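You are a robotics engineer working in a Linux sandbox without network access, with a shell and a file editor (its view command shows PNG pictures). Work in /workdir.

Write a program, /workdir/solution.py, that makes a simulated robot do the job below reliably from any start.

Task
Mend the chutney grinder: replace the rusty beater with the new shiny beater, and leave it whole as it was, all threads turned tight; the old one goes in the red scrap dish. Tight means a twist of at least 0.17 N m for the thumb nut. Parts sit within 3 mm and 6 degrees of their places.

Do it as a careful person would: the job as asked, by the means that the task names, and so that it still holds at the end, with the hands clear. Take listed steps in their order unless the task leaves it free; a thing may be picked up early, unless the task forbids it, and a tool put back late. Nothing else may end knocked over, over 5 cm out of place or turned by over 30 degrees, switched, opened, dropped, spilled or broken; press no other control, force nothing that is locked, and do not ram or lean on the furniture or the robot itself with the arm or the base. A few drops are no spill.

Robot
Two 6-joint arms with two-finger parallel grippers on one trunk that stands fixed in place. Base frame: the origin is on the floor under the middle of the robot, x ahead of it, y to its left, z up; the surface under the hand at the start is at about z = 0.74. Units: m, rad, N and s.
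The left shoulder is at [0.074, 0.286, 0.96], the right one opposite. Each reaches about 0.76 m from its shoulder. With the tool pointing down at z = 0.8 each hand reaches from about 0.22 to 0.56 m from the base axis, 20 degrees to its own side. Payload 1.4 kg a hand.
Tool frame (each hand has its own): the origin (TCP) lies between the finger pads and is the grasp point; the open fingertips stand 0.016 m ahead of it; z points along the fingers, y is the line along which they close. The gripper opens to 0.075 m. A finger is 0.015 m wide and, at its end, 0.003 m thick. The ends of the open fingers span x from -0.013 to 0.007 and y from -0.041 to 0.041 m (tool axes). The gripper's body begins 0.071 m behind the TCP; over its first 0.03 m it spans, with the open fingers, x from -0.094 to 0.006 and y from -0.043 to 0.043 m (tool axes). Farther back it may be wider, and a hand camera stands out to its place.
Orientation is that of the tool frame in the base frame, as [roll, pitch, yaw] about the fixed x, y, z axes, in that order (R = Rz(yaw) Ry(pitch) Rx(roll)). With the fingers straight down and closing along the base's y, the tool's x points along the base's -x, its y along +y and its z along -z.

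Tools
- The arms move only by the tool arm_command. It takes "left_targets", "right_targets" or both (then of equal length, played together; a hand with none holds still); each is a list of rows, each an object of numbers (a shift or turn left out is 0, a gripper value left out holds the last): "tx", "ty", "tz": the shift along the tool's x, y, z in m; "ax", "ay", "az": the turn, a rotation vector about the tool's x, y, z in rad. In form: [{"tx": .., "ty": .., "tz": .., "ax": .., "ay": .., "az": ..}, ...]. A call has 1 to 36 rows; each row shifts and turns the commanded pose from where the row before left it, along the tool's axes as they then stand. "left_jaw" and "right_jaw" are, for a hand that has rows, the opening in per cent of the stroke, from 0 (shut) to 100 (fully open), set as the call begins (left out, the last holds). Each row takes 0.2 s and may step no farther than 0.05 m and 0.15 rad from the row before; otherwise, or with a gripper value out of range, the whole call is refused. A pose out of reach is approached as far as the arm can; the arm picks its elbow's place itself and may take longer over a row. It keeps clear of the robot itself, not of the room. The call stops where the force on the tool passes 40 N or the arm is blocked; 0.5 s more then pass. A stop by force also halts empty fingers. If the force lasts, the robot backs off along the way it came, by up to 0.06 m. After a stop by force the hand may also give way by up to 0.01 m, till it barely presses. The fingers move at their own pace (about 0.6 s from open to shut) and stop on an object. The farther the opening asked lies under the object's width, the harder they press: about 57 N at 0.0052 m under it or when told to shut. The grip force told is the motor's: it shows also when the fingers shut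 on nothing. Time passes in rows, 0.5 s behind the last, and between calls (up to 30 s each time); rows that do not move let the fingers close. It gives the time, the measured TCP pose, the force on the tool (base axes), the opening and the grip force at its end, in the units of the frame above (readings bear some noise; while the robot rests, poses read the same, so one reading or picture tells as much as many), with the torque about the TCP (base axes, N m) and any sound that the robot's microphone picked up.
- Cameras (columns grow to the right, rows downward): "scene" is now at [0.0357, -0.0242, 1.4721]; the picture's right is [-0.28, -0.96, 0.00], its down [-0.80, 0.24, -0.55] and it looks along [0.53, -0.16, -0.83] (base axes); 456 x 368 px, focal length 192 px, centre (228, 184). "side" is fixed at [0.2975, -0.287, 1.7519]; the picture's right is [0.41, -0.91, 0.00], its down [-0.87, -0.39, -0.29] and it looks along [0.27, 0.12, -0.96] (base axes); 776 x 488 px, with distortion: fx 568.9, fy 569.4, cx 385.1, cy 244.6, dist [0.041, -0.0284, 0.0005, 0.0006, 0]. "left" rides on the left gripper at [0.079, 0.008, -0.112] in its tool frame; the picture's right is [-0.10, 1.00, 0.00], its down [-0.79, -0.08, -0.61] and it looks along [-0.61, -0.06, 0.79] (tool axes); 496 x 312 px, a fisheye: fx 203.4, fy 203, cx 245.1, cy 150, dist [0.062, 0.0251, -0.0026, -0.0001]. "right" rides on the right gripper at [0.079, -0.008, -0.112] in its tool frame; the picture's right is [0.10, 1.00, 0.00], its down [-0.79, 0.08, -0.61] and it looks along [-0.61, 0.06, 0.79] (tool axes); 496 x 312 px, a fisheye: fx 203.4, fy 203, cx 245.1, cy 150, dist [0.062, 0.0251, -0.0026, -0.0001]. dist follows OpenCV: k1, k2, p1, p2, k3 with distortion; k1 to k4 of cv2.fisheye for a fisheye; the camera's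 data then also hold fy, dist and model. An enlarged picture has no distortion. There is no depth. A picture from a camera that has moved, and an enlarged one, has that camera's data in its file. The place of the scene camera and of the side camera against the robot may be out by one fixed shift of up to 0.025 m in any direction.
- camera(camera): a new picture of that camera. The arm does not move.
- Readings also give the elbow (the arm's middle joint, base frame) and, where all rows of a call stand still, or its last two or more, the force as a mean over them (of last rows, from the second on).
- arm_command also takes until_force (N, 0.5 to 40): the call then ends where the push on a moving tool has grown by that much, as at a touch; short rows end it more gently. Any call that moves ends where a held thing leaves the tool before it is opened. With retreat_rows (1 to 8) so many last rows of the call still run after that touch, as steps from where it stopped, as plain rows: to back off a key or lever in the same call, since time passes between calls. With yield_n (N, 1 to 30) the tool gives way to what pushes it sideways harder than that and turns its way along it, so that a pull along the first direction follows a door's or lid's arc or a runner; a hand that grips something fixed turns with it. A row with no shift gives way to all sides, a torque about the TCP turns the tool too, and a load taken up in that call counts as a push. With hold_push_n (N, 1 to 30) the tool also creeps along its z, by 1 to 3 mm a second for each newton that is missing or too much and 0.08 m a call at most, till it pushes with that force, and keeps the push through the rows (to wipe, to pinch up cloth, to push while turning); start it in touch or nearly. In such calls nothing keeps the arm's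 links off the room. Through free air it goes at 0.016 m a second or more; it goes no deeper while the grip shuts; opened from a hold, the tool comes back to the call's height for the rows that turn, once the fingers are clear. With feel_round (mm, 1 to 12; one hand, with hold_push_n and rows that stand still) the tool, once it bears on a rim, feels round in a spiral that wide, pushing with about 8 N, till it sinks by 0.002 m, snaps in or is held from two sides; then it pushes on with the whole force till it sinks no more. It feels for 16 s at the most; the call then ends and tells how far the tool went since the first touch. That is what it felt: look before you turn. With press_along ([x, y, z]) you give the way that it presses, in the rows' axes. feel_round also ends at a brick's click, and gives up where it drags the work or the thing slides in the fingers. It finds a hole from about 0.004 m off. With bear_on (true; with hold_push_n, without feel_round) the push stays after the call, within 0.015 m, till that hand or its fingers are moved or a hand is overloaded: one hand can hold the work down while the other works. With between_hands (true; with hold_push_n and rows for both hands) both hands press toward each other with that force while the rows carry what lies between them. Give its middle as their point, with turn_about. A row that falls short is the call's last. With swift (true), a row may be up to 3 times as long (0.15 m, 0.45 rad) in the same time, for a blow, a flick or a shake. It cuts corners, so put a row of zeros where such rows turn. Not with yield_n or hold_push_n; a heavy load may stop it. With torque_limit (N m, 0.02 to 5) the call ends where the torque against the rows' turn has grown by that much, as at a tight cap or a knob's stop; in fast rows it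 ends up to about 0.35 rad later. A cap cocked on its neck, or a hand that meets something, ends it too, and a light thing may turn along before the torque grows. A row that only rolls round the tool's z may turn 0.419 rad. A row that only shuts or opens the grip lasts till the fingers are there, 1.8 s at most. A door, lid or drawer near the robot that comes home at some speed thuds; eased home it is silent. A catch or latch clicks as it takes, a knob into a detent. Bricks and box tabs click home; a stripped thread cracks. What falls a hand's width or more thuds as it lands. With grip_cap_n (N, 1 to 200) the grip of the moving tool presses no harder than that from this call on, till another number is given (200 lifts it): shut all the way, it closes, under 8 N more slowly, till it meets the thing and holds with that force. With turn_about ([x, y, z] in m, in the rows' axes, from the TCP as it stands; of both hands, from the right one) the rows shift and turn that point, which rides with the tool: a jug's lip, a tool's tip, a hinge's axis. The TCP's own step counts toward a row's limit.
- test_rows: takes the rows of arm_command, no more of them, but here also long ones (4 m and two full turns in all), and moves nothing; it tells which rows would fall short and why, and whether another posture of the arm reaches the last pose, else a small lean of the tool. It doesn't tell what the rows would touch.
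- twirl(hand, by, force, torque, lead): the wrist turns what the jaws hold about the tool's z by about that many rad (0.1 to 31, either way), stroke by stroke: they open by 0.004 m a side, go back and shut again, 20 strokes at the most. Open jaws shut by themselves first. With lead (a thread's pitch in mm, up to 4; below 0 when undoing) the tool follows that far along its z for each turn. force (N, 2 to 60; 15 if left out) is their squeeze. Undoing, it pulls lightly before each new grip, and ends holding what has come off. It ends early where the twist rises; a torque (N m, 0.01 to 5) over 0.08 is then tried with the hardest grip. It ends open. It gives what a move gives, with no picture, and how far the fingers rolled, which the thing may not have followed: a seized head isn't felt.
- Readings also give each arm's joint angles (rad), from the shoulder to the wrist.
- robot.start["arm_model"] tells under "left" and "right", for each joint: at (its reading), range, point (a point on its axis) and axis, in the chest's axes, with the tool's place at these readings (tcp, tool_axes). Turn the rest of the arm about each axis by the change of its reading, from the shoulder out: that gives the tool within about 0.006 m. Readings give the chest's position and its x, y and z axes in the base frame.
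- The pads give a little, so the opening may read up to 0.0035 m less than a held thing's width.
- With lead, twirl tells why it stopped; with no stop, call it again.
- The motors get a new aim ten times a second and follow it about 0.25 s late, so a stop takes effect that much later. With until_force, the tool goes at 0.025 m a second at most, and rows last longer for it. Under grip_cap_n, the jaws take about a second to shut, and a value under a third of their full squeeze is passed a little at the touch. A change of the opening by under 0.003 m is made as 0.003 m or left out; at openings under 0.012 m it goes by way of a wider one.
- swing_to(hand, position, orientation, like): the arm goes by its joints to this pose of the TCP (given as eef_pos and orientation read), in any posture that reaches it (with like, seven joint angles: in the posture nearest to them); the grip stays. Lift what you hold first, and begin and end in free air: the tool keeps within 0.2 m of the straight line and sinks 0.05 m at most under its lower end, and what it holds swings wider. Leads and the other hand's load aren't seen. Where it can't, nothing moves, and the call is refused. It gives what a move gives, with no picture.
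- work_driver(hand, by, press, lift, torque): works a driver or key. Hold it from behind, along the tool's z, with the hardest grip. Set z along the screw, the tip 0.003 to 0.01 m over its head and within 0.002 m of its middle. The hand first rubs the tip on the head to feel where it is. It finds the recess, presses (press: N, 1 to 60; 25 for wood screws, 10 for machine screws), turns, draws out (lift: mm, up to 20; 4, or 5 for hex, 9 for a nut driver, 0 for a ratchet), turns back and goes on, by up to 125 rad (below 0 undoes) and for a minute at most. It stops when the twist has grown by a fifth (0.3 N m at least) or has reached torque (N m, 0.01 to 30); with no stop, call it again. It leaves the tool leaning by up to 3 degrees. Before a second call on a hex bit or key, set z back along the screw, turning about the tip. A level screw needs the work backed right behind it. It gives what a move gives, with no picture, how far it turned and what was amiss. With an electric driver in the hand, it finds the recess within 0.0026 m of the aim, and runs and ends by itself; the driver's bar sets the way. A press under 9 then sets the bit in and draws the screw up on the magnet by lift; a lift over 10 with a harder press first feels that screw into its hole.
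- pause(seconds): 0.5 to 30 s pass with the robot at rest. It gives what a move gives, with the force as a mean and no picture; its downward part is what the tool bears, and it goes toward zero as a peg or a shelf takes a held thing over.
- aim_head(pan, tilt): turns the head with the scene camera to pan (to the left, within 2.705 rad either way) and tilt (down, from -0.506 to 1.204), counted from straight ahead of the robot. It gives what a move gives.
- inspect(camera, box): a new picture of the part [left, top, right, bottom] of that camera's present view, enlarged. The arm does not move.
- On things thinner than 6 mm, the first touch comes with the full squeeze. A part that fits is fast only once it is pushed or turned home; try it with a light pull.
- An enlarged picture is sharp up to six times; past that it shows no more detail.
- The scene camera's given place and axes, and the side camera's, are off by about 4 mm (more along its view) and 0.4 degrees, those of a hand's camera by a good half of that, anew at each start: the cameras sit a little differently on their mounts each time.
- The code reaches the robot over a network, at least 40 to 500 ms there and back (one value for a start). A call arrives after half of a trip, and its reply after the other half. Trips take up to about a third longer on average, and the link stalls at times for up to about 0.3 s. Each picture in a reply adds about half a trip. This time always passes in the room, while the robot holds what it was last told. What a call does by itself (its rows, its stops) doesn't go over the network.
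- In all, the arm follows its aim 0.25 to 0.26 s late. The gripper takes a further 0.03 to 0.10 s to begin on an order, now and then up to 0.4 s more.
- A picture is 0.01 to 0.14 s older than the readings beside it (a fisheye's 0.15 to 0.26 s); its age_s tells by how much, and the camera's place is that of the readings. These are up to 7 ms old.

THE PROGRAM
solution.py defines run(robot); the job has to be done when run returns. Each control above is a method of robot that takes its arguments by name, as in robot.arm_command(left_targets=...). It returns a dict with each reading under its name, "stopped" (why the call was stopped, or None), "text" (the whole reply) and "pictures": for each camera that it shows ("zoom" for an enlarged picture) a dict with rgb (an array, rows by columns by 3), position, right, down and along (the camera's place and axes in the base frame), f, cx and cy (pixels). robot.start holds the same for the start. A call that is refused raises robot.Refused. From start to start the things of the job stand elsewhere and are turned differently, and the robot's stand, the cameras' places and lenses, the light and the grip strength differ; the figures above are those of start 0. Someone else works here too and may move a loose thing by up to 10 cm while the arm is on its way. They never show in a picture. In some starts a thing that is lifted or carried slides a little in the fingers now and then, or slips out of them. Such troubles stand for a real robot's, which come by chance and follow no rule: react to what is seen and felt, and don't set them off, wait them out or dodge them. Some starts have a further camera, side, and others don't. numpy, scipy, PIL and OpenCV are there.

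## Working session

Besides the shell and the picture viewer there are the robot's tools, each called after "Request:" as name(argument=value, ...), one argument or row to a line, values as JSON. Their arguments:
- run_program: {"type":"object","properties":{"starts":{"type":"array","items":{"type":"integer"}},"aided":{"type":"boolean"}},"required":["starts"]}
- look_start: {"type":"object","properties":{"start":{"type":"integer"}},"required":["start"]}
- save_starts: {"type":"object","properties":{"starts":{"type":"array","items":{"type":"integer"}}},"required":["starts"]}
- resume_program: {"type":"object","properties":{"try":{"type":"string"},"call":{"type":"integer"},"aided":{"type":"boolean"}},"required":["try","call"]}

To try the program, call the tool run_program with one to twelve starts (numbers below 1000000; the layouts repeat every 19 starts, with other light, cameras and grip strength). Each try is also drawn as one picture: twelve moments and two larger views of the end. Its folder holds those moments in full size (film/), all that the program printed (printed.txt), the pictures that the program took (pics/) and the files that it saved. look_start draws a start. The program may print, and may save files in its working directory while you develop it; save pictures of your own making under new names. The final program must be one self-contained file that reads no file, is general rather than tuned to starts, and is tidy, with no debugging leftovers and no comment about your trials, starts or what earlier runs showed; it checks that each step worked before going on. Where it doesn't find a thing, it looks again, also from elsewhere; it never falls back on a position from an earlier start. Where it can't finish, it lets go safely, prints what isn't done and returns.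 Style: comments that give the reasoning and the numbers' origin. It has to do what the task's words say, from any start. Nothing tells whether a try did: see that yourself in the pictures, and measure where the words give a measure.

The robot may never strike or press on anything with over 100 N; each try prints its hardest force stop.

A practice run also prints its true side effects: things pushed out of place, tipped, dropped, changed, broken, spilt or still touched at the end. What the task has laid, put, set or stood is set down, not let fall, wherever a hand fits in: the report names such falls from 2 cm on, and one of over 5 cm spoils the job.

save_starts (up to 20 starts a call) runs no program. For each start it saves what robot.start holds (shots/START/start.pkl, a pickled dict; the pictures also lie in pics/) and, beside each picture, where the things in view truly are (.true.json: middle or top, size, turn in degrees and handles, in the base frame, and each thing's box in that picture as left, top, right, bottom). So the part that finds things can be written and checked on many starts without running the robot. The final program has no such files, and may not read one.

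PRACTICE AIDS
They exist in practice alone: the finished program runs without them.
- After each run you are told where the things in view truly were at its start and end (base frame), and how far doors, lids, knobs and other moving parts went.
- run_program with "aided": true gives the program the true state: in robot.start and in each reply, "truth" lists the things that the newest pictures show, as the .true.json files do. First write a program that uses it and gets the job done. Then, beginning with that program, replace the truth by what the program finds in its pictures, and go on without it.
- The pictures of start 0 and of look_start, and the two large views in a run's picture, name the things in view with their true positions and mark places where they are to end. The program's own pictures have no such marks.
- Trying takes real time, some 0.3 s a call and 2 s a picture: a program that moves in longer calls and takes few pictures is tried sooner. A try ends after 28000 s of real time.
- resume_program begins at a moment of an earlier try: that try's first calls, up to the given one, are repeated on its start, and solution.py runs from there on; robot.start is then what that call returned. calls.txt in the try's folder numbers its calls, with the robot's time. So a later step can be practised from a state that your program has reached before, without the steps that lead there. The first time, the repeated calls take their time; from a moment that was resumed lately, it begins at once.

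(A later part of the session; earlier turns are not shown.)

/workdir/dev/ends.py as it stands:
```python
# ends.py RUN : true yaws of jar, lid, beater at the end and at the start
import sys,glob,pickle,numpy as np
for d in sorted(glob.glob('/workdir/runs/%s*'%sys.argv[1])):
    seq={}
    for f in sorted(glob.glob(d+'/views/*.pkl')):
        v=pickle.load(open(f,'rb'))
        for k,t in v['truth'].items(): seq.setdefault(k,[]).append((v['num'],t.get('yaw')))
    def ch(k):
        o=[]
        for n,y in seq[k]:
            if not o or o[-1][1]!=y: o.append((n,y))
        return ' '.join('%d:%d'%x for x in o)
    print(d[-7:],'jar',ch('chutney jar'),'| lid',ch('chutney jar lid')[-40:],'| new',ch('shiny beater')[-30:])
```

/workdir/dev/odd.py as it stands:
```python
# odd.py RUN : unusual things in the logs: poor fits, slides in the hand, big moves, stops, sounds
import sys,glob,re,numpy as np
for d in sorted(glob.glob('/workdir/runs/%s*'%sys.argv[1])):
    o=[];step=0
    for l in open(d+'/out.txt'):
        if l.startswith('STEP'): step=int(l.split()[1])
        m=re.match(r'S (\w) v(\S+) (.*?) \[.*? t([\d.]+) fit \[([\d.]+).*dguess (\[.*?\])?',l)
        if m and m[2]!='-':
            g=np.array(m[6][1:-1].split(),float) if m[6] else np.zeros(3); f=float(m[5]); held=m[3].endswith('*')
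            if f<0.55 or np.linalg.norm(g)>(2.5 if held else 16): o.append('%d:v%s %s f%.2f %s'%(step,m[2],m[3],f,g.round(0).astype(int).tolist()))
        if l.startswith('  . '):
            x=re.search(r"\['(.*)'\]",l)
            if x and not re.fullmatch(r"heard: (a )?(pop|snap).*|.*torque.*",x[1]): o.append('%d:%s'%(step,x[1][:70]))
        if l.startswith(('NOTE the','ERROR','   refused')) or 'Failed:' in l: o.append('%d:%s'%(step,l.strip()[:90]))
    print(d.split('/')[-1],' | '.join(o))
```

Request:
run_program(
  starts=[11,30,40,46,47,52,53,54,55,56,57,58],
  aided=true,
)

```text
start 11: the program ran to its end; ended at 1083 s after 613 calls; force stops 0; side effects: none; picture: runs/050_start11/film.png
truly, at the start (base frame, m): chutney jar middle [0.506, 0.057, 0.795], turned -54.0 degrees; shiny beater middle [0.732, -0.286, 0.749], turned 52.0 degrees; thumb nut middle [0.492, 0.076, 0.827], turned -54.0 degrees; chutney jar lid middle [0.502, 0.062, 0.864], turned -54.0 degrees; rusty beater middle [0.492, 0.076, 0.799], turned -54.0 degrees; scrap dish top [0.6, -0.393, 0.744], turned -96.0 degrees; filter lid middle [0.323, 0.262, 0.753], turned -90.0 degrees; filter pot middle [0.423, 0.257, 0.775], turned -90.0 degrees; brass tray middle [0.398, -0.333, 0.748], turned -90.0 degrees; pressing disc middle [0.328, 0.362, 0.769], turned -90.0 degrees; pierced cup middle [0.423, 0.362, 0.773], turned -90.0 degrees; leaflet middle [0.714, 0.01, 0.889], turned -89.0 degrees
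truly, at the end (base frame, m): chutney jar middle [0.503, 0.052, 0.795], turned -56.0 degrees; shiny beater middle [0.49, 0.072, 0.799], turned -56.0 degrees; sealing collar middle [0.49, 0.071, 0.813], turned -71.0 degrees; thumb nut middle [0.489, 0.071, 0.827], turned 50.0 degrees; chutney jar lid middle [0.499, 0.057, 0.864], turned -56.0 degrees; rusty beater middle [0.599, -0.396, 0.753], turned 91.0 degrees; scrap dish top [0.6, -0.393, 0.744], turned -96.0 degrees; pressing disc middle [0.328, 0.362, 0.769], turned -90.0 degrees; filter lid middle [0.323, 0.262, 0.753], turned -90.0 degrees; filter pot middle [0.423, 0.257, 0.775], turned -90.0 degrees; brass tray middle [0.398, -0.333, 0.748], turned -90.0 degrees; pierced cup middle [0.423, 0.362, 0.773], turned -90.0 degrees; red gift box right inner wall middle [0.393, 0.568, 0.741], turned to 0.0 degrees (shut 90.0, open 0.0); red scrap dish middle [0.6, -0.393, 0.751], turned -96.0 degrees; red gift box right wall top middle [0.393, 0.605, 0.741], turned to 0.0 degrees (shut 90.0, open 0.0); napkin middle [0.632, 0.313, 0.758], its own corners [[0.551, 0.354, 0.741], [0.606, 0.26, 0.741], [0.758, 0.276, 0.741], [0.608, 0.364, 0.747]], 20% lying open
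truly, parts that move: red gift box right inner wall turns from 90 (shut) to 0 (open) degrees: 0 at the start, 0 to 0 on the way, 0 at the end; red gift box right wall top turns from 90 (shut) to 0 (open) degrees: 0 at the start, 0 to 0 on the way, 0 at the end; red gift box right front ear turns from 90 (shut) to 0 (open) degrees: -0 at the start, -0 to -0 on the way, -0 at the end
done

start 30: the program ran to its end; ended at 1183 s after 600 calls; force stops 0; side effects: none; picture: runs/050_start30/film.png
truly, at the start (base frame, m): chutney jar middle [0.506, 0.057, 0.795], turned -54.0 degrees; shiny beater middle [0.732, -0.286, 0.749], turned 52.0 degrees; thumb nut middle [0.492, 0.076, 0.827], turned -54.0 degrees; chutney jar lid middle [0.502, 0.062, 0.864], turned -54.0 degrees; rusty beater middle [0.492, 0.076, 0.799], turned -54.0 degrees; scrap dish top [0.6, -0.393, 0.744], turned -96.0 degrees; filter lid middle [0.323, 0.262, 0.753], turned -90.0 degrees; filter pot middle [0.423, 0.257, 0.775], turned -90.0 degrees; brass tray middle [0.398, -0.333, 0.748], turned -90.0 degrees; pressing disc middle [0.328, 0.362, 0.769], turned -90.0 degrees; pierced cup middle [0.423, 0.362, 0.773], turned -90.0 degrees; leaflet middle [0.714, 0.01, 0.889], turned -89.0 degrees
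truly, at the end (base frame, m): chutney jar middle [0.503, 0.05, 0.795], turned -55.0 degrees; shiny beater middle [0.489, 0.069, 0.799], turned -55.0 degrees; sealing collar middle [0.49, 0.069, 0.813], turned -46.0 degrees; thumb nut middle [0.49, 0.069, 0.827], turned 56.0 degrees; chutney jar lid middle [0.5, 0.055, 0.864], turned -55.0 degrees; rusty beater middle [0.602, -0.394, 0.753], turned 92.0 degrees; scrap dish top [0.6, -0.393, 0.744], turned -96.0 degrees; pressing disc middle [0.328, 0.362, 0.769], turned -90.0 degrees; filter lid middle [0.323, 0.262, 0.753], turned -90.0 degrees; filter pot middle [0.423, 0.257, 0.775], turned -90.0 degrees; pierced cup middle [0.423, 0.362, 0.773], turned -90.0 degrees; brass tray middle [0.398, -0.333, 0.748], turned -90.0 degrees; red gift box right inner wall middle [0.393, 0.568, 0.741], turned to 0.0 degrees (shut 90.0, open 0.0); red gift box right wall top middle [0.393, 0.605, 0.741], turned to 0.0 degrees (shut 90.0, open 0.0); red scrap dish middle [0.6, -0.393, 0.751], turned -96.0 degrees; napkin middle [0.632, 0.313, 0.758], its own corners [[0.551, 0.354, 0.741], [0.606, 0.26, 0.741], [0.758, 0.276, 0.741], [0.608, 0.364, 0.747]], 20% lying open
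truly, parts that move: red gift box right inner wall turns from 90 (shut) to 0 (open) degrees: 0 at the start, 0 to 0 on the way, 0 at the end; red gift box right wall top turns from 90 (shut) to 0 (open) degrees: 0 at the start, 0 to 0 on the way, 0 at the end; red gift box right front ear turns from 90 (shut) to 0 (open) degrees: -0 at the start, -0 to -0 on the way, -0 at the end
done

start 40: the program ran to its end; ended at 1050 s after 593 calls; force stops 0; side effects: none; picture: runs/050_start40/film.png
truly, at the start (base frame, m): chutney jar middle [0.485, 0.068, 0.795], turned -97.0 degrees; shiny beater middle [0.628, 0.016, 0.749], turned -153.0 degrees; thumb nut middle [0.488, 0.091, 0.827], turned -97.0 degrees; chutney jar lid middle [0.486, 0.074, 0.864], turned -97.0 degrees; rusty beater middle [0.488, 0.091, 0.799], turned -97.0 degrees; scrap dish top [0.772, -0.342, 0.744], turned -100.0 degrees; filter lid middle [0.423, 0.262, 0.753], turned -90.0 degrees; filter pot middle [0.523, 0.257, 0.775], turned -90.0 degrees; pressing disc middle [0.428, 0.362, 0.769], turned -90.0 degrees; pierced cup middle [0.523, 0.362, 0.773], turned -90.0 degrees; brass tray middle [0.498, -0.333, 0.748], turned -90.0 degrees
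truly, at the end (base frame, m): chutney jar middle [0.486, 0.065, 0.795], turned -93.0 degrees; shiny beater middle [0.486, 0.088, 0.799], turned 88.0 degrees; sealing collar middle [0.487, 0.089, 0.813], turned -71.0 degrees; thumb nut middle [0.487, 0.088, 0.827], turned 27.0 degrees; chutney jar lid middle [0.484, 0.072, 0.864], turned -98.0 degrees; rusty beater middle [0.772, -0.341, 0.753], turned 92.0 degrees; scrap dish top [0.772, -0.342, 0.744], turned -100.0 degrees; pressing disc middle [0.428, 0.362, 0.769], turned -90.0 degrees; filter lid middle [0.423, 0.262, 0.753], turned -90.0 degrees; brass tray middle [0.498, -0.333, 0.748], turned -90.0 degrees; pierced cup middle [0.523, 0.362, 0.773], turned -90.0 degrees; filter pot middle [0.523, 0.257, 0.775], turned -90.0 degrees; red gift box right inner wall middle [0.493, 0.568, 0.741], turned to 0.0 degrees (shut 90.0, open 0.0); red gift box right wall top middle [0.493, 0.605, 0.741], turned to 0.0 degrees (shut 90.0, open 0.0)
truly, parts that move: red gift box right inner wall turns from 90 (shut) to 0 (open) degrees: 0 at the start, 0 to 0 on the way, 0 at the end; red gift box right front ear turns from 90 (shut) to 0 (open) degrees: -0 at the start, -0 to -0 on the way, -0 at the end; red gift box right wall top turns from 90 (shut) to 0 (open) degrees: 0 at the start, 0 to 0 on the way, 0 at the end; red gift box right outer wall turns from 90 (shut) to 0 (open) degrees: -0 at the start, -0 to -0 on the way, -0 at the end
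done

start 46: the program ran to its end; ended at 1023 s after 563 calls; force stops 0; side effects: none; picture: runs/050_start46/film.png
truly, at the start (base frame, m): chutney jar middle [0.377, -0.038, 0.795], turned -83.0 degrees; shiny beater middle [0.583, -0.154, 0.749], turned -32.0 degrees; sealing collar middle [0.374, -0.015, 0.813], turned -83.0 degrees; thumb nut middle [0.374, -0.015, 0.827], turned -83.0 degrees; chutney jar lid middle [0.376, -0.032, 0.864], turned -83.0 degrees; rusty beater middle [0.374, -0.015, 0.799], turned -83.0 degrees; scrap dish top [0.643, -0.34, 0.744], turned 139.0 degrees; brass tray middle [0.398, -0.333, 0.748], turned -90.0 degrees; filter lid middle [0.323, 0.262, 0.753], turned -90.0 degrees; filter pot middle [0.423, 0.257, 0.775], turned -90.0 degrees; pressing disc middle [0.328, 0.362, 0.769], turned -90.0 degrees; pierced cup middle [0.423, 0.362, 0.773], turned -90.0 degrees; red scrap dish middle [0.643, -0.34, 0.751], turned 139.0 degrees
truly, at the end (base frame, m): chutney jar middle [0.377, -0.04, 0.795], turned -83.0 degrees; shiny beater middle [0.374, -0.017, 0.799], turned 98.0 degrees; sealing collar middle [0.375, -0.017, 0.813], turned -62.0 degrees; thumb nut middle [0.374, -0.017, 0.827], turned 38.0 degrees; chutney jar lid middle [0.376, -0.034, 0.864], turned -83.0 degrees; rusty beater middle [0.65, -0.338, 0.753], turned 89.0 degrees; scrap dish top [0.645, -0.34, 0.744], turned 139.0 degrees; pressing disc middle [0.328, 0.362, 0.769], turned -90.0 degrees; filter lid middle [0.323, 0.262, 0.753], turned -90.0 degrees; filter pot middle [0.423, 0.257, 0.775], turned -90.0 degrees; pierced cup middle [0.423, 0.362, 0.773], turned -90.0 degrees; brass tray middle [0.398, -0.333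, 0.748], turned -90.0 degrees; red gift box right inner wall middle [0.393, 0.568, 0.741], turned to 0.0 degrees (shut 90.0, open 0.0); red gift box right wall top middle [0.393, 0.605, 0.741], turned to 0.0 degrees (shut 90.0, open 0.0); napkin middle [0.632, 0.313, 0.758], its own corners [[0.551, 0.354, 0.741], [0.606, 0.26, 0.741], [0.758, 0.276, 0.741], [0.608, 0.364, 0.747]], 20% lying open; red gift box right front ear middle [0.304, 0.655, 0.741], turned to -0.0 degrees (shut 90.0, open 0.0)
truly, parts that move: red gift box right inner wall turns from 90 (shut) to 0 (open) degrees: 0 at the start, 0 to 0 on the way, 0 at the end; red gift box right wall top turns from 90 (shut) to 0 (open) degrees: 0 at the start, 0 to 0 on the way, 0 at the end; red gift box right front ear turns from 90 (shut) to 0 (open) degrees: -0 at the start, -0 to -0 on the way, -0 at the end
done

start 47: the program ran to its end; ended at 1179 s after 545 calls; force stops 0; side effects: none; picture: runs/050_start47/film.png
truly, at the start (base frame, m): chutney jar middle [0.411, -0.027, 0.795], turned -22.0 degrees; shiny beater middle [0.643, -0.168, 0.749], turned 109.0 degrees; thumb nut middle [0.39, -0.018, 0.827], turned -22.0 degrees; chutney jar lid middle [0.406, -0.025, 0.864], turned -22.0 degrees; rusty beater middle [0.39, -0.018, 0.799], turned -22.0 degrees; scrap dish top [0.746, -0.33, 0.744], turned -19.0 degrees; brass tray middle [0.448, -0.333, 0.748], turned -90.0 degrees; filter lid middle [0.373, 0.262, 0.753], turned -90.0 degrees; filter pot middle [0.473, 0.257, 0.775], turned -90.0 degrees; pressing disc middle [0.378, 0.362, 0.769], turned -90.0 degrees; pierced cup middle [0.473, 0.362, 0.773], turned -90.0 degrees
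truly, at the end (base frame, m): chutney jar middle [0.413, -0.029, 0.795], turned -26.0 degrees; shiny beater middle [0.393, -0.018, 0.799], turned -26.0 degrees; sealing collar middle [0.393, -0.018, 0.813], turned -16.0 degrees; thumb nut middle [0.393, -0.019, 0.827], turned 94.0 degrees; chutney jar lid middle [0.408, -0.026, 0.864], turned -25.0 degrees; rusty beater middle [0.748, -0.331, 0.753], turned 88.0 degrees; scrap dish top [0.746, -0.33, 0.744], turned -19.0 degrees; pressing disc middle [0.378, 0.362, 0.769], turned -90.0 degrees; filter lid middle [0.373, 0.262, 0.753], turned -90.0 degrees; brass tray middle [0.448, -0.333, 0.748], turned -90.0 degrees; filter pot middle [0.473, 0.257, 0.775], turned -90.0 degrees; pierced cup middle [0.473, 0.362, 0.773], turned -90.0 degrees; red gift box right inner wall middle [0.443, 0.568, 0.741], turned to 0.0 degrees (shut 90.0, open 0.0); red gift box right wall top middle [0.443, 0.605, 0.741], turned to 0.0 degrees (shut 90.0, open 0.0); red gift box right front ear middle [0.354, 0.655, 0.741], turned to -0.0 degrees (shut 90.0, open 0.0)
truly, parts that move: red gift box right inner wall turns from 90 (shut) to 0 (open) degrees: 0 at the start, 0 to 0 on the way, 0 at the end; red gift box right wall top turns from 90 (shut) to 0 (open) degrees: 0 at the start, 0 to 0 on the way, 0 at the end; red gift box right front ear turns from 90 (shut) to 0 (open) degrees: -0 at the start, -0 to -0 on the way, -0 at the end
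done

start 52: the program ran to its end; ended at 976 s after 559 calls; force stops 0; side effects: none; picture: runs/050_start52/film.png
truly, at the start (base frame, m): chutney jar middle [0.445, -0.038, 0.795], turned -71.0 degrees; shiny beater middle [0.609, -0.167, 0.749], turned 109.0 degrees; thumb nut middle [0.438, -0.016, 0.827], turned -71.0 degrees; chutney jar lid middle [0.443, -0.032, 0.864], turned -71.0 degrees; rusty beater middle [0.438, -0.016, 0.799], turned -71.0 degrees; scrap dish top [0.716, -0.322, 0.744], turned -118.0 degrees; filter lid middle [0.323, 0.262, 0.753], turned -90.0 degrees; filter pot middle [0.423, 0.257, 0.775], turned -90.0 degrees; brass tray middle [0.398, -0.333, 0.748], turned -90.0 degrees; pressing disc middle [0.328, 0.362, 0.769], turned -90.0 degrees; pierced cup middle [0.423, 0.362, 0.773], turned -90.0 degrees
truly, at the end (base frame, m): chutney jar middle [0.447, -0.042, 0.795], turned -70.0 degrees; shiny beater middle [0.44, -0.02, 0.799], turned -70.0 degrees; sealing collar middle [0.44, -0.021, 0.813], turned -48.0 degrees; thumb nut middle [0.439, -0.021, 0.827], turned 47.0 degrees; chutney jar lid middle [0.445, -0.037, 0.864], turned -70.0 degrees; rusty beater middle [0.721, -0.323, 0.753], turned 89.0 degrees; scrap dish top [0.717, -0.322, 0.744], turned -118.0 degrees; pressing disc middle [0.328, 0.362, 0.769], turned -90.0 degrees; filter lid middle [0.323, 0.262, 0.753], turned -90.0 degrees; filter pot middle [0.423, 0.257, 0.775], turned -90.0 degrees; pierced cup middle [0.423, 0.362, 0.773], turned -90.0 degrees; brass tray middle [0.398, -0.333, 0.748], turned -90.0 degrees; red gift box right inner wall middle [0.393, 0.568, 0.741], turned to 0.0 degrees (shut 90.0, open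 0.0); red gift box right wall top middle [0.393, 0.605, 0.741], turned to 0.0 degrees (shut 90.0, open 0.0); napkin middle [0.632, 0.313, 0.758], its own corners [[0.551, 0.354, 0.741], [0.606, 0.26, 0.741], [0.758, 0.276, 0.741], [0.608, 0.364, 0.747]], 20% lying open; red gift box right front ear middle [0.304, 0.655, 0.741], turned to -0.0 degrees (shut 90.0, open 0.0)
truly, parts that move: red gift box right inner wall turns from 90 (shut) to 0 (open) degrees: 0 at the start, 0 to 0 on the way, 0 at the end; red gift box right wall top turns from 90 (shut) to 0 (open) degrees: 0 at the start, 0 to 0 on the way, 0 at the end; red gift box right front ear turns from 90 (shut) to 0 (open) degrees: -0 at the start, -0 to -0 on the way, -0 at the end; red gift box right outer wall turns from 90 (shut) to 0 (open) degrees: -0 at the start, -0 to -0 on the way, -0 at the end
done

start 53: the program ran to its end; ended at 980 s after 557 calls; force stops 0; side effects: none; picture: runs/050_start53/film.png
truly, at the start (base frame, m): chutney jar middle [0.406, -0.026, 0.795], turned -116.0 degrees; shiny beater middle [0.635, -0.156, 0.749], turned -130.0 degrees; thumb nut middle [0.416, -0.005, 0.827], turned -116.0 degrees; chutney jar lid middle [0.409, -0.021, 0.864], turned -116.0 degrees; rusty beater middle [0.416, -0.005, 0.799], turned -116.0 degrees; scrap dish top [0.634, -0.379, 0.744], turned -114.0 degrees; pressing disc middle [0.328, 0.362, 0.769], turned -90.0 degrees; pierced cup middle [0.423, 0.362, 0.773], turned -90.0 degrees; filter lid middle [0.323, 0.262, 0.753], turned -90.0 degrees; red gift box right inner wall middle [0.393, 0.568, 0.741], turned to 0.0 degrees (shut 90.0, open 0.0); filter pot middle [0.423, 0.257, 0.775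], turned -90.0 degrees; red gift box right wall top middle [0.393, 0.605, 0.741], turned to 0.0 degrees (shut 90.0, open 0.0); brass tray middle [0.398, -0.333, 0.748], turned -90.0 degrees; red gift box right front ear middle [0.304, 0.655, 0.741], turned to -0.0 degrees (shut 90.0, open 0.0); red gift box right outer wall middle [0.393, 0.642, 0.741], turned to -0.0 degrees (shut 90.0, open 0.0); red gift box right back ear middle [0.482, 0.655, 0.741], turned to 0.0 degrees (shut 90.0, open 0.0)
truly, at the end (base frame, m): chutney jar middle [0.407, -0.034, 0.795], turned -117.0 degrees; shiny beater middle [0.417, -0.013, 0.799], turned 64.0 degrees; sealing collar middle [0.417, -0.013, 0.813], turned -27.0 degrees; thumb nut middle [0.417, -0.013, 0.827], turned 4.0 degrees; chutney jar lid middle [0.409, -0.028, 0.864], turned -117.0 degrees; rusty beater middle [0.634, -0.378, 0.753], turned 79.0 degrees; scrap dish top [0.634, -0.379, 0.744], turned -114.0 degrees; pressing disc middle [0.328, 0.362, 0.769], turned -90.0 degrees; filter lid middle [0.323, 0.262, 0.753], turned -90.0 degrees; pierced cup middle [0.423, 0.362, 0.773], turned -90.0 degrees; filter pot middle [0.423, 0.257, 0.775], turned -90.0 degrees; brass tray middle [0.398, -0.333, 0.748], turned -90.0 degrees; red gift box right inner wall middle [0.393, 0.568, 0.741], turned to 0.0 degrees (shut 90.0, open 0.0); red gift box right wall top middle [0.393, 0.605, 0.741], turned to 0.0 degrees (shut 90.0, open 0.0); red gift box right front ear middle [0.304, 0.655, 0.741], turned to -0.0 degrees (shut 90.0, open 0.0); napkin middle [0.632, 0.313, 0.758], its own corners [[0.551, 0.354, 0.741], [0.606, 0.26, 0.741], [0.758, 0.276, 0.741], [0.608, 0.364, 0.747]], 20% lying open
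truly, parts that move: red gift box right inner wall turns from 90 (shut) to 0 (open) degrees: 0 at the start, 0 to 0 on the way, 0 at the end; red gift box right wall top turns from 90 (shut) to 0 (open) degrees: 0 at the start, 0 to 0 on the way, 0 at the end; red gift box right front ear turns from 90 (shut) to 0 (open) degrees: -0 at the start, -0 to -0 on the way, -0 at the end; red gift box right outer wall turns from 90 (shut) to 0 (open) degrees: -0 at the start, -0 to -0 on the way, -0 at the end; red gift box right back ear turns from 90 (shut) to 0 (open) degrees: 0 at the start, 0 to 0 on the way, 0 at the end
done

start 54: the program ran to its end; ended at 1114 s after 546 calls; force stops 0; side effects: none; picture: runs/050_start54/film.png
truly, at the start (base frame, m): chutney jar middle [0.468, -0.048, 0.795], turned -32.0 degrees; shiny beater middle [0.591, -0.266, 0.749], turned 2.0 degrees; thumb nut middle [0.448, -0.036, 0.827], turned -32.0 degrees; chutney jar lid middle [0.463, -0.045, 0.864], turned -32.0 degrees; rusty beater middle [0.448, -0.036, 0.799], turned -32.0 degrees; scrap dish top [0.681, -0.388, 0.744], turned -97.0 degrees; pressing disc middle [0.328, 0.362, 0.769], turned -90.0 degrees; pierced cup middle [0.423, 0.362, 0.773], turned -90.0 degrees; brass tray middle [0.398, -0.333, 0.748], turned -90.0 degrees; filter lid middle [0.323, 0.262, 0.753], turned -90.0 degrees; filter pot middle [0.423, 0.257, 0.775], turned -90.0 degrees; red gift box right inner wall middle [0.393, 0.568, 0.741], turned to 0.0 degrees (shut 90.0, open 0.0); red gift box right wall top middle [0.393, 0.605, 0.741], turned to 0.0 degrees (shut 90.0, open 0.0); red gift box right front ear middle [0.304, 0.655, 0.741], turned to -0.0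 degrees (shut 90.0, open 0.0); red gift box right outer wall middle [0.393, 0.642, 0.741], turned to -0.0 degrees (shut 90.0, open 0.0); red gift box right back ear middle [0.482, 0.655, 0.741], turned to 0.0 degrees (shut 90.0, open 0.0)
truly, at the end (base frame, m): chutney jar middle [0.468, -0.052, 0.795], turned -33.0 degrees; shiny beater middle [0.449, -0.04, 0.799], turned 147.0 degrees; sealing collar middle [0.448, -0.039, 0.813], turned -32.0 degrees; thumb nut middle [0.449, -0.039, 0.827], turned 74.0 degrees; chutney jar lid middle [0.463, -0.049, 0.864], turned -33.0 degrees; rusty beater middle [0.688, -0.391, 0.753], turned 83.0 degrees; scrap dish top [0.681, -0.388, 0.744], turned -97.0 degrees; pressing disc middle [0.328, 0.362, 0.769], turned -90.0 degrees; filter lid middle [0.323, 0.262, 0.753], turned -90.0 degrees; brass tray middle [0.398, -0.333, 0.748], turned -90.0 degrees; filter pot middle [0.423, 0.257, 0.775], turned -90.0 degrees; pierced cup middle [0.423, 0.362, 0.773], turned -90.0 degrees; red gift box right inner wall middle [0.393, 0.568, 0.741], turned to 0.0 degrees (shut 90.0, open 0.0); red gift box right wall top middle [0.393, 0.605, 0.741], turned to 0.0 degrees (shut 90.0, open 0.0); napkin middle [0.632, 0.313, 0.758], its own corners [[0.551, 0.354, 0.741], [0.606, 0.26, 0.741], [0.758, 0.276, 0.741], [0.608, 0.364, 0.747]], 20% lying open; red gift box right front ear middle [0.304, 0.655, 0.741], turned to -0.0 degrees (shut 90.0, open 0.0)
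truly, parts that move: red gift box right inner wall turns from 90 (shut) to 0 (open) degrees: 0 at the start, 0 to 0 on the way, 0 at the end; red gift box right wall top turns from 90 (shut) to 0 (open) degrees: 0 at the start, 0 to 0 on the way, 0 at the end; red gift box right front ear turns from 90 (shut) to 0 (open) degrees: -0 at the start, -0 to -0 on the way, -0 at the end; red gift box right outer wall turns from 90 (shut) to 0 (open) degrees: -0 at the start, -0 to -0 on the way, -0 at the end; red gift box right back ear turns from 90 (shut) to 0 (open) degrees: 0 at the start, 0 to 0 on the way, 0 at the end
done

start 55: the program ran to its end; ended at 1109 s after 562 calls; force stops 0; side effects: none; picture: runs/050_start55/film.png
truly, at the start (base frame, m): chutney jar middle [0.42, -0.043, 0.795], turned -78.0 degrees; shiny beater middle [0.575, -0.145, 0.749], turned 70.0 degrees; thumb nut middle [0.415, -0.02, 0.827], turned -78.0 degrees; chutney jar lid middle [0.418, -0.037, 0.864], turned -78.0 degrees; rusty beater middle [0.415, -0.02, 0.799], turned -78.0 degrees; scrap dish top [0.608, -0.334, 0.744], turned -71.0 degrees; brass tray middle [0.398, -0.333, 0.748], turned -90.0 degrees; filter lid middle [0.323, 0.262, 0.753], turned -90.0 degrees; filter pot middle [0.423, 0.257, 0.775], turned -90.0 degrees; pressing disc middle [0.328, 0.362, 0.769], turned -90.0 degrees; pierced cup middle [0.423, 0.362, 0.773], turned -90.0 degrees; red scrap dish middle [0.608, -0.334, 0.751], turned -71.0 degrees
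truly, at the end (base frame, m): chutney jar middle [0.419, -0.048, 0.795], turned -82.0 degrees; shiny beater middle [0.416, -0.025, 0.799], turned -82.0 degrees; sealing collar middle [0.416, -0.025, 0.813], turned -83.0 degrees; thumb nut middle [0.416, -0.025, 0.827], turned 37.0 degrees; chutney jar lid middle [0.418, -0.042, 0.864], turned -82.0 degrees; rusty beater middle [0.611, -0.332, 0.753], turned 87.0 degrees; scrap dish top [0.608, -0.334, 0.744], turned -71.0 degrees; pressing disc middle [0.328, 0.362, 0.769], turned -90.0 degrees; filter lid middle [0.323, 0.262, 0.753], turned -90.0 degrees; filter pot middle [0.423, 0.257, 0.775], turned -90.0 degrees; brass tray middle [0.398, -0.333, 0.748], turned -90.0 degrees; pierced cup middle [0.423, 0.362, 0.773], turned -90.0 degrees; red gift box right inner wall middle [0.393, 0.568, 0.741], turned to 0.0 degrees (shut 90.0, open 0.0); red gift box right wall top middle [0.393, 0.605, 0.741], turned to 0.0 degrees (shut 90.0, open 0.0); red scrap dish middle [0.608, -0.334, 0.751], turned -71.0 degrees; napkin middle [0.632, 0.313, 0.758], its own corners [[0.551, 0.354, 0.741], [0.606, 0.26, 0.741], [0.758, 0.276, 0.741], [0.608, 0.364, 0.747]], 20% lying open
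truly, parts that move: red gift box right inner wall turns from 90 (shut) to 0 (open) degrees: 0 at the start, 0 to 0 on the way, 0 at the end; red gift box right wall top turns from 90 (shut) to 0 (open) degrees: 0 at the start, 0 to 0 on the way, 0 at the end; red gift box right front ear turns from 90 (shut) to 0 (open) degrees: -0 at the start, -0 to -0 on the way, -0 at the end; red gift box right outer wall turns from 90 (shut) to 0 (open) degrees: -0 at the start, -0 to -0 on the way, -0 at the end
done

start 56: the program ran to its end; ended at 1213 s after 595 calls; force stops 0; side effects: none; picture: runs/050_start56/film.png
truly, at the start (base frame, m): chutney jar middle [0.518, 0.094, 0.795], turned -79.0 degrees; shiny beater middle [0.757, -0.155, 0.749], turned -160.0 degrees; thumb nut middle [0.513, 0.117, 0.827], turned -79.0 degrees; chutney jar lid middle [0.517, 0.1, 0.864], turned -79.0 degrees; rusty beater middle [0.513, 0.117, 0.799], turned -79.0 degrees; scrap dish top [0.791, -0.342, 0.744], turned 41.0 degrees; filter lid middle [0.423, 0.262, 0.753], turned -90.0 degrees; filter pot middle [0.523, 0.257, 0.775], turned -90.0 degrees; pressing disc middle [0.428, 0.362, 0.769], turned -90.0 degrees; pierced cup middle [0.523, 0.362, 0.773], turned -90.0 degrees; brass tray middle [0.498, -0.333, 0.748], turned -90.0 degrees
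truly, at the end (base frame, m): chutney jar middle [0.516, 0.086, 0.795], turned -79.0 degrees; shiny beater middle [0.512, 0.109, 0.799], turned 101.0 degrees; sealing collar middle [0.513, 0.108, 0.813], turned -90.0 degrees; thumb nut middle [0.512, 0.108, 0.827], turned 26.0 degrees; chutney jar lid middle [0.515, 0.092, 0.864], turned -80.0 degrees; rusty beater middle [0.784, -0.339, 0.753], turned 87.0 degrees; scrap dish top [0.791, -0.342, 0.744], turned 41.0 degrees; pressing disc middle [0.428, 0.362, 0.769], turned -90.0 degrees; filter lid middle [0.423, 0.262, 0.753], turned -90.0 degrees; brass tray middle [0.498, -0.333, 0.748], turned -90.0 degrees; pierced cup middle [0.523, 0.362, 0.773], turned -90.0 degrees; filter pot middle [0.523, 0.257, 0.775], turned -90.0 degrees; red gift box right inner wall middle [0.493, 0.568, 0.741], turned to 0.0 degrees (shut 90.0, open 0.0); red gift box right wall top middle [0.493, 0.605, 0.741], turned to 0.0 degrees (shut 90.0, open 0.0); red gift box right front ear middle [0.404, 0.655, 0.741], turned to -0.0 degrees (shut 90.0, open 0.0)
truly, parts that move: red gift box right inner wall turns from 90 (shut) to 0 (open) degrees: 0 at the start, 0 to 0 on the way, 0 at the end; red gift box right wall top turns from 90 (shut) to 0 (open) degrees: 0 at the start, 0 to 0 on the way, 0 at the end; red gift box right outer wall turns from 90 (shut) to 0 (open) degrees: -0 at the start, -0 to -0 on the way, -0 at the end; red gift box right front ear turns from 90 (shut) to 0 (open) degrees: -0 at the start, -0 to -0 on the way, -0 at the end
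done

start 57: the program ran to its end; ended at 1110 s after 590 calls; force stops 0; side effects: none; picture: runs/050_start57/film.png
truly, at the start (base frame, m): chutney jar middle [0.44, -0.092, 0.795], turned -46.0 degrees; shiny beater middle [0.64, -0.272, 0.749], turned -55.0 degrees; thumb nut middle [0.423, -0.076, 0.827], turned -46.0 degrees; chutney jar lid middle [0.435, -0.088, 0.864], turned -46.0 degrees; rusty beater middle [0.423, -0.076, 0.799], turned -46.0 degrees; scrap dish top [0.666, -0.438, 0.744], turned 180.0 degrees; pressing disc middle [0.378, 0.262, 0.769], turned -90.0 degrees; red gift box right inner wall middle [0.443, 0.468, 0.741], turned to 0.0 degrees (shut 90.0, open 0.0); red gift box right front ear middle [0.354, 0.555, 0.741], turned to -0.0 degrees (shut 90.0, open 0.0); red gift box right wall top middle [0.443, 0.505, 0.741], turned to 0.0 degrees (shut 90.0, open 0.0); pierced cup middle [0.473, 0.262, 0.773], turned -90.0 degrees; red gift box right outer wall middle [0.443, 0.542, 0.741], turned to -0.0 degrees (shut 90.0, open 0.0); filter lid middle [0.373, 0.162, 0.753], turned -90.0 degrees; brass tray middle [0.448, -0.433, 0.748], turned -90.0 degrees; red gift box front wall middle [0.353, 0.665, 0.741], turned to 0.0 degrees (shut 90.0, open 0.0); filter pot middle [0.473, 0.157, 0.775], turned -90.0 degrees
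truly, at the end (base frame, m): chutney jar middle [0.44, -0.097, 0.795], turned -47.0 degrees; shiny beater middle [0.424, -0.08, 0.799], turned 133.0 degrees; sealing collar middle [0.425, -0.08, 0.813], turned -33.0 degrees; thumb nut middle [0.425, -0.08, 0.827], turned 47.0 degrees; chutney jar lid middle [0.436, -0.093, 0.864], turned -47.0 degrees; rusty beater middle [0.669, -0.437, 0.753], turned 77.0 degrees; scrap dish top [0.666, -0.438, 0.744], turned 180.0 degrees; pressing disc middle [0.378, 0.262, 0.769], turned -90.0 degrees; filter lid middle [0.373, 0.162, 0.753], turned -90.0 degrees; pierced cup middle [0.473, 0.262, 0.773], turned -90.0 degrees; brass tray middle [0.448, -0.433, 0.748], turned -90.0 degrees; filter pot middle [0.473, 0.157, 0.775], turned -90.0 degrees; red gift box right inner wall middle [0.443, 0.468, 0.741], turned to 0.0 degrees (shut 90.0, open 0.0); red gift box right wall top middle [0.443, 0.505, 0.741], turned to 0.0 degrees (shut 90.0, open 0.0); red gift box right front ear middle [0.354, 0.555, 0.741], turned to -0.0 degrees (shut 90.0, open 0.0); red gift box right outer wall middle [0.443, 0.542, 0.741], turned to -0.0 degrees (shut 90.0, open 0.0)
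truly, parts that move: red gift box right inner wall turns from 90 (shut) to 0 (open) degrees: 0 at the start, 0 to 0 on the way, 0 at the end; red gift box right front ear turns from 90 (shut) to 0 (open) degrees: -0 at the start, -0 to -0 on the way, -0 at the end; red gift box right wall top turns from 90 (shut) to 0 (open) degrees: 0 at the start, 0 to 0 on the way, 0 at the end; red gift box right outer wall turns from 90 (shut) to 0 (open) degrees: -0 at the start, -0 to -0 on the way, -0 at the end; red gift box front wall turns from 90 (shut) to 0 (open) degrees: 0 at the start, 0 to 0 on the way, 0 at the end; red gift box right back ear turns from 90 (shut) to 0 (open) degrees: 0 at the start, 0 to 0 on the way, 0 at the end
done

start 58: the program ran to its end; ended at 1105 s after 554 calls; force stops 0; side effects: none; picture: runs/050_start58/film.png
truly, at the start (base frame, m): chutney jar middle [0.365, -0.115, 0.795], turned -127.0 degrees; shiny beater middle [0.643, -0.143, 0.749], turned 112.0 degrees; sealing collar middle [0.379, -0.097, 0.813], turned -127.0 degrees; thumb nut middle [0.379, -0.097, 0.827], turned -127.0 degrees; chutney jar lid middle [0.369, -0.11, 0.864], turned -127.0 degrees; rusty beater middle [0.379, -0.097, 0.799], turned -127.0 degrees; scrap dish top [0.798, -0.351, 0.744], turned -158.0 degrees; filter lid middle [0.373, 0.212, 0.753], turned -90.0 degrees; brass tray middle [0.448, -0.383, 0.748], turned -90.0 degrees; filter pot middle [0.473, 0.207, 0.775], turned -90.0 degrees; pressing disc middle [0.378, 0.312, 0.769], turned -90.0 degrees; pierced cup middle [0.473, 0.312, 0.773], turned -90.0 degrees
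truly, at the end (base frame, m): chutney jar middle [0.366, -0.115, 0.795], turned -129.0 degrees; shiny beater middle [0.381, -0.096, 0.799], turned -129.0 degrees; sealing collar middle [0.381, -0.096, 0.813], turned -131.0 degrees; thumb nut middle [0.381, -0.097, 0.827], turned -59.0 degrees; chutney jar lid middle [0.37, -0.11, 0.864], turned -129.0 degrees; rusty beater middle [0.803, -0.348, 0.753], turned 86.0 degrees; scrap dish top [0.798, -0.351, 0.744], turned -158.0 degrees; pressing disc middle [0.378, 0.312, 0.769], turned -90.0 degrees; filter lid middle [0.373, 0.212, 0.753], turned -90.0 degrees; pierced cup middle [0.473, 0.312, 0.773], turned -90.0 degrees; brass tray middle [0.448, -0.383, 0.748], turned -90.0 degrees; filter pot middle [0.473, 0.207, 0.775], turned -90.0 degrees; red gift box right inner wall middle [0.443, 0.518, 0.741], turned to 0.0 degrees (shut 90.0, open 0.0); red gift box right wall top middle [0.443, 0.555, 0.741], turned to 0.0 degrees (shut 90.0, open 0.0); red gift box right front ear middle [0.354, 0.605, 0.741], turned to -0.0 degrees (shut 90.0, open 0.0); red gift box right outer wall middle [0.443, 0.592, 0.741], turned to -0.0 degrees (shut 90.0, open 0.0)
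truly, parts that move: red gift box right inner wall turns from 90 (shut) to 0 (open) degrees: 0 at the start, 0 to 0 on the way, 0 at the end; red gift box right wall top turns from 90 (shut) to 0 (open) degrees: 0 at the start, 0 to 0 on the way, 0 at the end; red gift box right front ear turns from 90 (shut) to 0 (open) degrees: -0 at the start, -0 to -0 on the way, -0 at the end; red gift box right outer wall turns from 90 (shut) to 0 (open) degrees: -0 at the start, -0 to -0 on the way, -0 at the end
done
```

```bash
cd /workdir; python3 dev/odd.py 050; for r in runs/050_*; do echo == $r; grep -E "NOTE lid stuck|   lid |NOTE kept" $r/out.txt | cut -c1-200; done
```

```text
050_start11 6:v46 collar* f0.68 [3, -1, -2] | 7:v48 rusty beater f0.49 [0, 0, 1]
050_start30 
050_start40 9:v57 collar f0.17 [-20, 11, 0] | 9:v58 collar f0.24 [37, 2, 2] | 9:v59 collar f0.82 [54, 5, -2]
050_start46 6:v44 collar* f0.76 [2, 1, -2]
050_start47 
050_start52 
050_start53 1:v27 shiny beater* f0.71 [3, 0, 0]
050_start54 5:v41 thumb nut* f0.69 [-2, 0, -4]
050_start55 4:v34 lid* f0.85 [0, 1, -4] | 5:v41 thumb nut* f0.67 [-3, 0, 0] | 6:v44 collar* f0.73 [2, 0, -2]
050_start56 1:v27 shiny beater* f0.73 [5, 9, -1] | 6:v46 collar* f0.67 [2, 2, -2] | 7:v50 rusty beater* f0.76 [2, 1, 1] | 10:v65 thumb nut* f0.65 [-1, 2, -3]
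050_start57 1:v26 shiny beater f0.22 [22, 27, -1] | 1:v27 shiny beater f0.19 [22, 35, 0] | 1:v28 shiny beater f0.76 [63, 60, 2] | 8:stopped in row 4 (right hand): the held thing left the tool; the comma | 8:NOTE the shiny beater slipped out of the fingers
050_start58 5:v41 thumb nut* f0.65 [2, 1, -2]
== runs/050_start11
   lid 0.003 0.0015318016725802686 [1.29 0.62 8.79] 
   lid 0.006 0.00024267807505351513 [ 4.8   1.97 13.72] heard: snap
== runs/050_start30
   lid 0.003 0.00220370390135205 [-1.21 -1.81  6.17] 
   lid 0.006 0.0013980944210928437 [ 2.25 -1.46  8.99] 
   lid 0.009000000000000001 0.0002020470856320955 [ 2.9  -1.46 12.31] heard: snap
== runs/050_start40
   lid 0.003 0.0021592394403998627 [-2.03 -1.69  4.46] 
   lid 0.006 0.00035804379268677966 [ 6.08  2.22 10.36] heard: snap
== runs/050_start46
   lid 0.003 0.001242505495085422 [ 2.81 -0.34  9.21] 
   lid 0.006 0.0003631111612892868 [ 2.49  0.42 14.38] 
   lid 0.009000000000000001 -0.0001434731561256175 [ 4.24  1.06 19.33] 
   lid 0.012 -0.0013407477438112103 [ 2.88 -0.59 22.17] heard: snap
== runs/050_start47
   lid 0.003 0.001156043014674868 [ 0.24 -0.72  7.88] 
   lid 0.006 9.235829855125388e-06 [ 3.56  0.81 10.42] heard: snap
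== runs/050_start52
   lid 0.003 0.0005957762927103483 [2.07 0.06 9.76] 
   lid 0.006 -0.0006489776578346707 [ 5.    0.6  13.55] heard: snap
== runs/050_start53
   lid 0.003 0.0010396116333153405 [-2.27 -1.6   5.69] 
   lid 0.006 0.0003309569985923133 [-0.87 -1.94  8.83] 
   lid 0.009000000000000001 -0.000966069433266159 [ 2.62 -0.37 11.94] heard: snap
== runs/050_start54
   lid 0.003 0.0016295635848216916 [-2.94 -1.6   4.63] 
   lid 0.006 -0.0002609984500352436 [ 3.8   1.54 11.95] heard: snap
== runs/050_start55
   lid 0.003 0.002184287177135036 [ 1.22 -0.15  6.2 ] 
   lid 0.006 0.0011773628532045777 [ 5.06  0.98 13.43] 
   lid 0.009000000000000001 0.0006832339753671812 [ 5.33  0.47 17.59] 
   lid 0.012 7.250667741254269e-05 [ 5.05  0.18 21.09] 
   lid 0.015 -0.0019847630284178797 [ 3.67 -0.83 23.83] 
NOTE lid stuck [ 0.0015  0.001  -0.001 ] 92.59648863020375 [ 3.67 -0.83 23.83] [-0.75  0.68  0.11]
   lid 0.003 0.001326464178580955 [-1.9  -1.25  8.14] 
   lid 0.006 0.00023224753129602593 [ 2.65  0.9  12.6 ] heard: snap
== runs/050_start56
   lid 0.003 0.0023669824745984336 [ 0.62 -0.01  4.81] 
   lid 0.006 0.0005740684181821942 [6.61 2.61 9.8 ] heard: snap
== runs/050_start57
   lid 0.003 0.0016037935606084686 [ 0.33 -0.68  6.7 ] 
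   lid 0.006 0.0006800102617962045 [-0.04 -0.63 10.72] 
   lid 0.009000000000000001 -0.0005778631018954483 [ 5.18  0.12 16.35] heard: snap
== runs/050_start58
   lid 0.003 0.0008676301114429741 [-3.18 -1.39  7.28] 
   lid 0.006 -0.00014322544736378173 [ 1.42  0.48 11.38] heard: snap
```

```bash
cd /workdir && python3 - <<'EOF'
import re,glob,numpy as np
for d in sorted(glob.glob('runs/050_*')):
    s=open(d+'/out.txt').read()
    o=[]
    for m in re.finditer(r'NOTE undo (\w+) friction \[([^\]]*)\] torque \[([^\]]*)\]',s):
        f=np.array(m[2].split(),float); t=np.array(m[3].split(),float)
        t3=np.convolve(t,np.ones(3)/3,'valid')
        o.append('%s fr%.2f peak %.2f peak3 %.2f sum %.2f'%(m[1],f.mean(),-(t.min()-f.mean()),-(t3.min()-f.mean()),-(t-f.mean()).sum()*0.025))
    print(d[-7:],' | '.join(o), re.findall(r'twist ([\d.]{4})',s))
EOF
grep -h "NOTE undo" runs/050_start5[23]/out.txt | cut -c1-250; python3 dev/ends.py 050_start40
```

```text
start11 factory fr-0.02 peak 0.11 peak3 0.08 sum 0.03 | mine fr-0.02 peak 0.31 peak3 0.29 sum 0.08 ['0.36', '0.46']
start30 factory fr-0.00 peak 0.10 peak3 0.09 sum 0.04 | mine fr-0.02 peak 0.24 peak3 0.24 sum 0.07 ['0.37', '0.36']
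start40 factory fr-0.03 peak 0.08 peak3 0.05 sum 0.01 | mine fr-0.02 peak 0.22 peak3 0.21 sum 0.07 ['0.36', '0.39']
start46 factory fr-0.02 peak 0.07 peak3 0.07 sum 0.03 | mine fr-0.03 peak 0.31 peak3 0.28 sum 0.09 ['0.44', '0.36']
start47 factory fr-0.02 peak 0.07 peak3 0.06 sum 0.02 | mine fr0.00 peak 0.24 peak3 0.22 sum 0.08 ['0.38', '0.38']
start52 factory fr-0.02 peak 0.09 peak3 0.07 sum 0.02 | mine fr-0.04 peak 0.21 peak3 0.19 sum 0.06 ['0.43', '0.42']
start53 factory fr-0.04 peak 0.08 peak3 0.06 sum 0.02 | mine fr-0.02 peak 0.30 peak3 0.27 sum 0.08 ['0.38', '0.38']
start54 factory fr-0.03 peak 0.08 peak3 0.07 sum 0.02 | mine fr-0.02 peak 0.24 peak3 0.20 sum 0.06 ['0.38', '0.37']
start55 factory fr-0.03 peak 0.08 peak3 0.05 sum 0.02 | mine fr-0.04 peak 0.25 peak3 0.23 sum 0.07 ['0.39', '0.38']
start56 factory fr-0.03 peak 0.08 peak3 0.06 sum 0.02 | mine fr-0.03 peak 0.29 peak3 0.27 sum 0.07 ['0.36', '0.38']
start57 factory fr-0.02 peak 0.07 peak3 0.06 sum 0.03 | mine fr-0.02 peak 0.33 peak3 0.27 sum 0.09 ['0.44', '0.38']
start58 factory fr-0.04 peak 0.07 peak3 0.06 sum 0.02 | mine fr-0.02 peak 0.28 peak3 0.26 sum 0.09 ['0.36']
NOTE undo factory friction [ 0.01 -0.02 -0.05 -0.03] torque [-0.09 -0.08 -0.07 -0.1  -0.11 -0.07 -0.05 -0.1  -0.04 -0.03 -0.04 -0.05 -0.04 -0.02  0.01  0.02  0.02 -0.03 -0.04 -0.07 -0.07 -0.03 -0.08 -0.05]
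NOTE undo mine friction [-0.02 -0.04 -0.05 -0.03] torque [-0.11 -0.17 -0.19 -0.19 -0.23 -0.25 -0.21 -0.2  -0.18 -0.14 -0.15 -0.16 -0.12 -0.12 -0.14 -0.08 -0.08 -0.14 -0.1  -0.07 -0.08 -0.08 -0.07 -0.09]
NOTE undo factory friction [-0.02 -0.02 -0.08 -0.04] torque [-0.12 -0.08 -0.1  -0.09 -0.06 -0.07 -0.04 -0.1  -0.05 -0.11 -0.07 -0.05 -0.07  0.   -0.05 -0.01 -0.05 -0.08 -0.03 -0.04 -0.06 -0.03 -0.1  -0.12]
NOTE undo mine friction [-0.05 -0.03  0.01 -0.02] torque [-0.18 -0.26 -0.28 -0.32 -0.28 -0.24 -0.23 -0.17 -0.19 -0.21 -0.14 -0.16 -0.13 -0.07 -0.12 -0.09 -0.1  -0.13 -0.06 -0.08 -0.09 -0.11 -0.12 -0.02]
start40 jar 1:-97 30:-107 32:133 34:132 36:133 40:134 43:135 67:134 68:135 79:-104 81:-93 | lid :132 36:154 76:131 77:130 79:-110 81:-98 | new :-44 71:-45 73:-44 79:76 81:88
```

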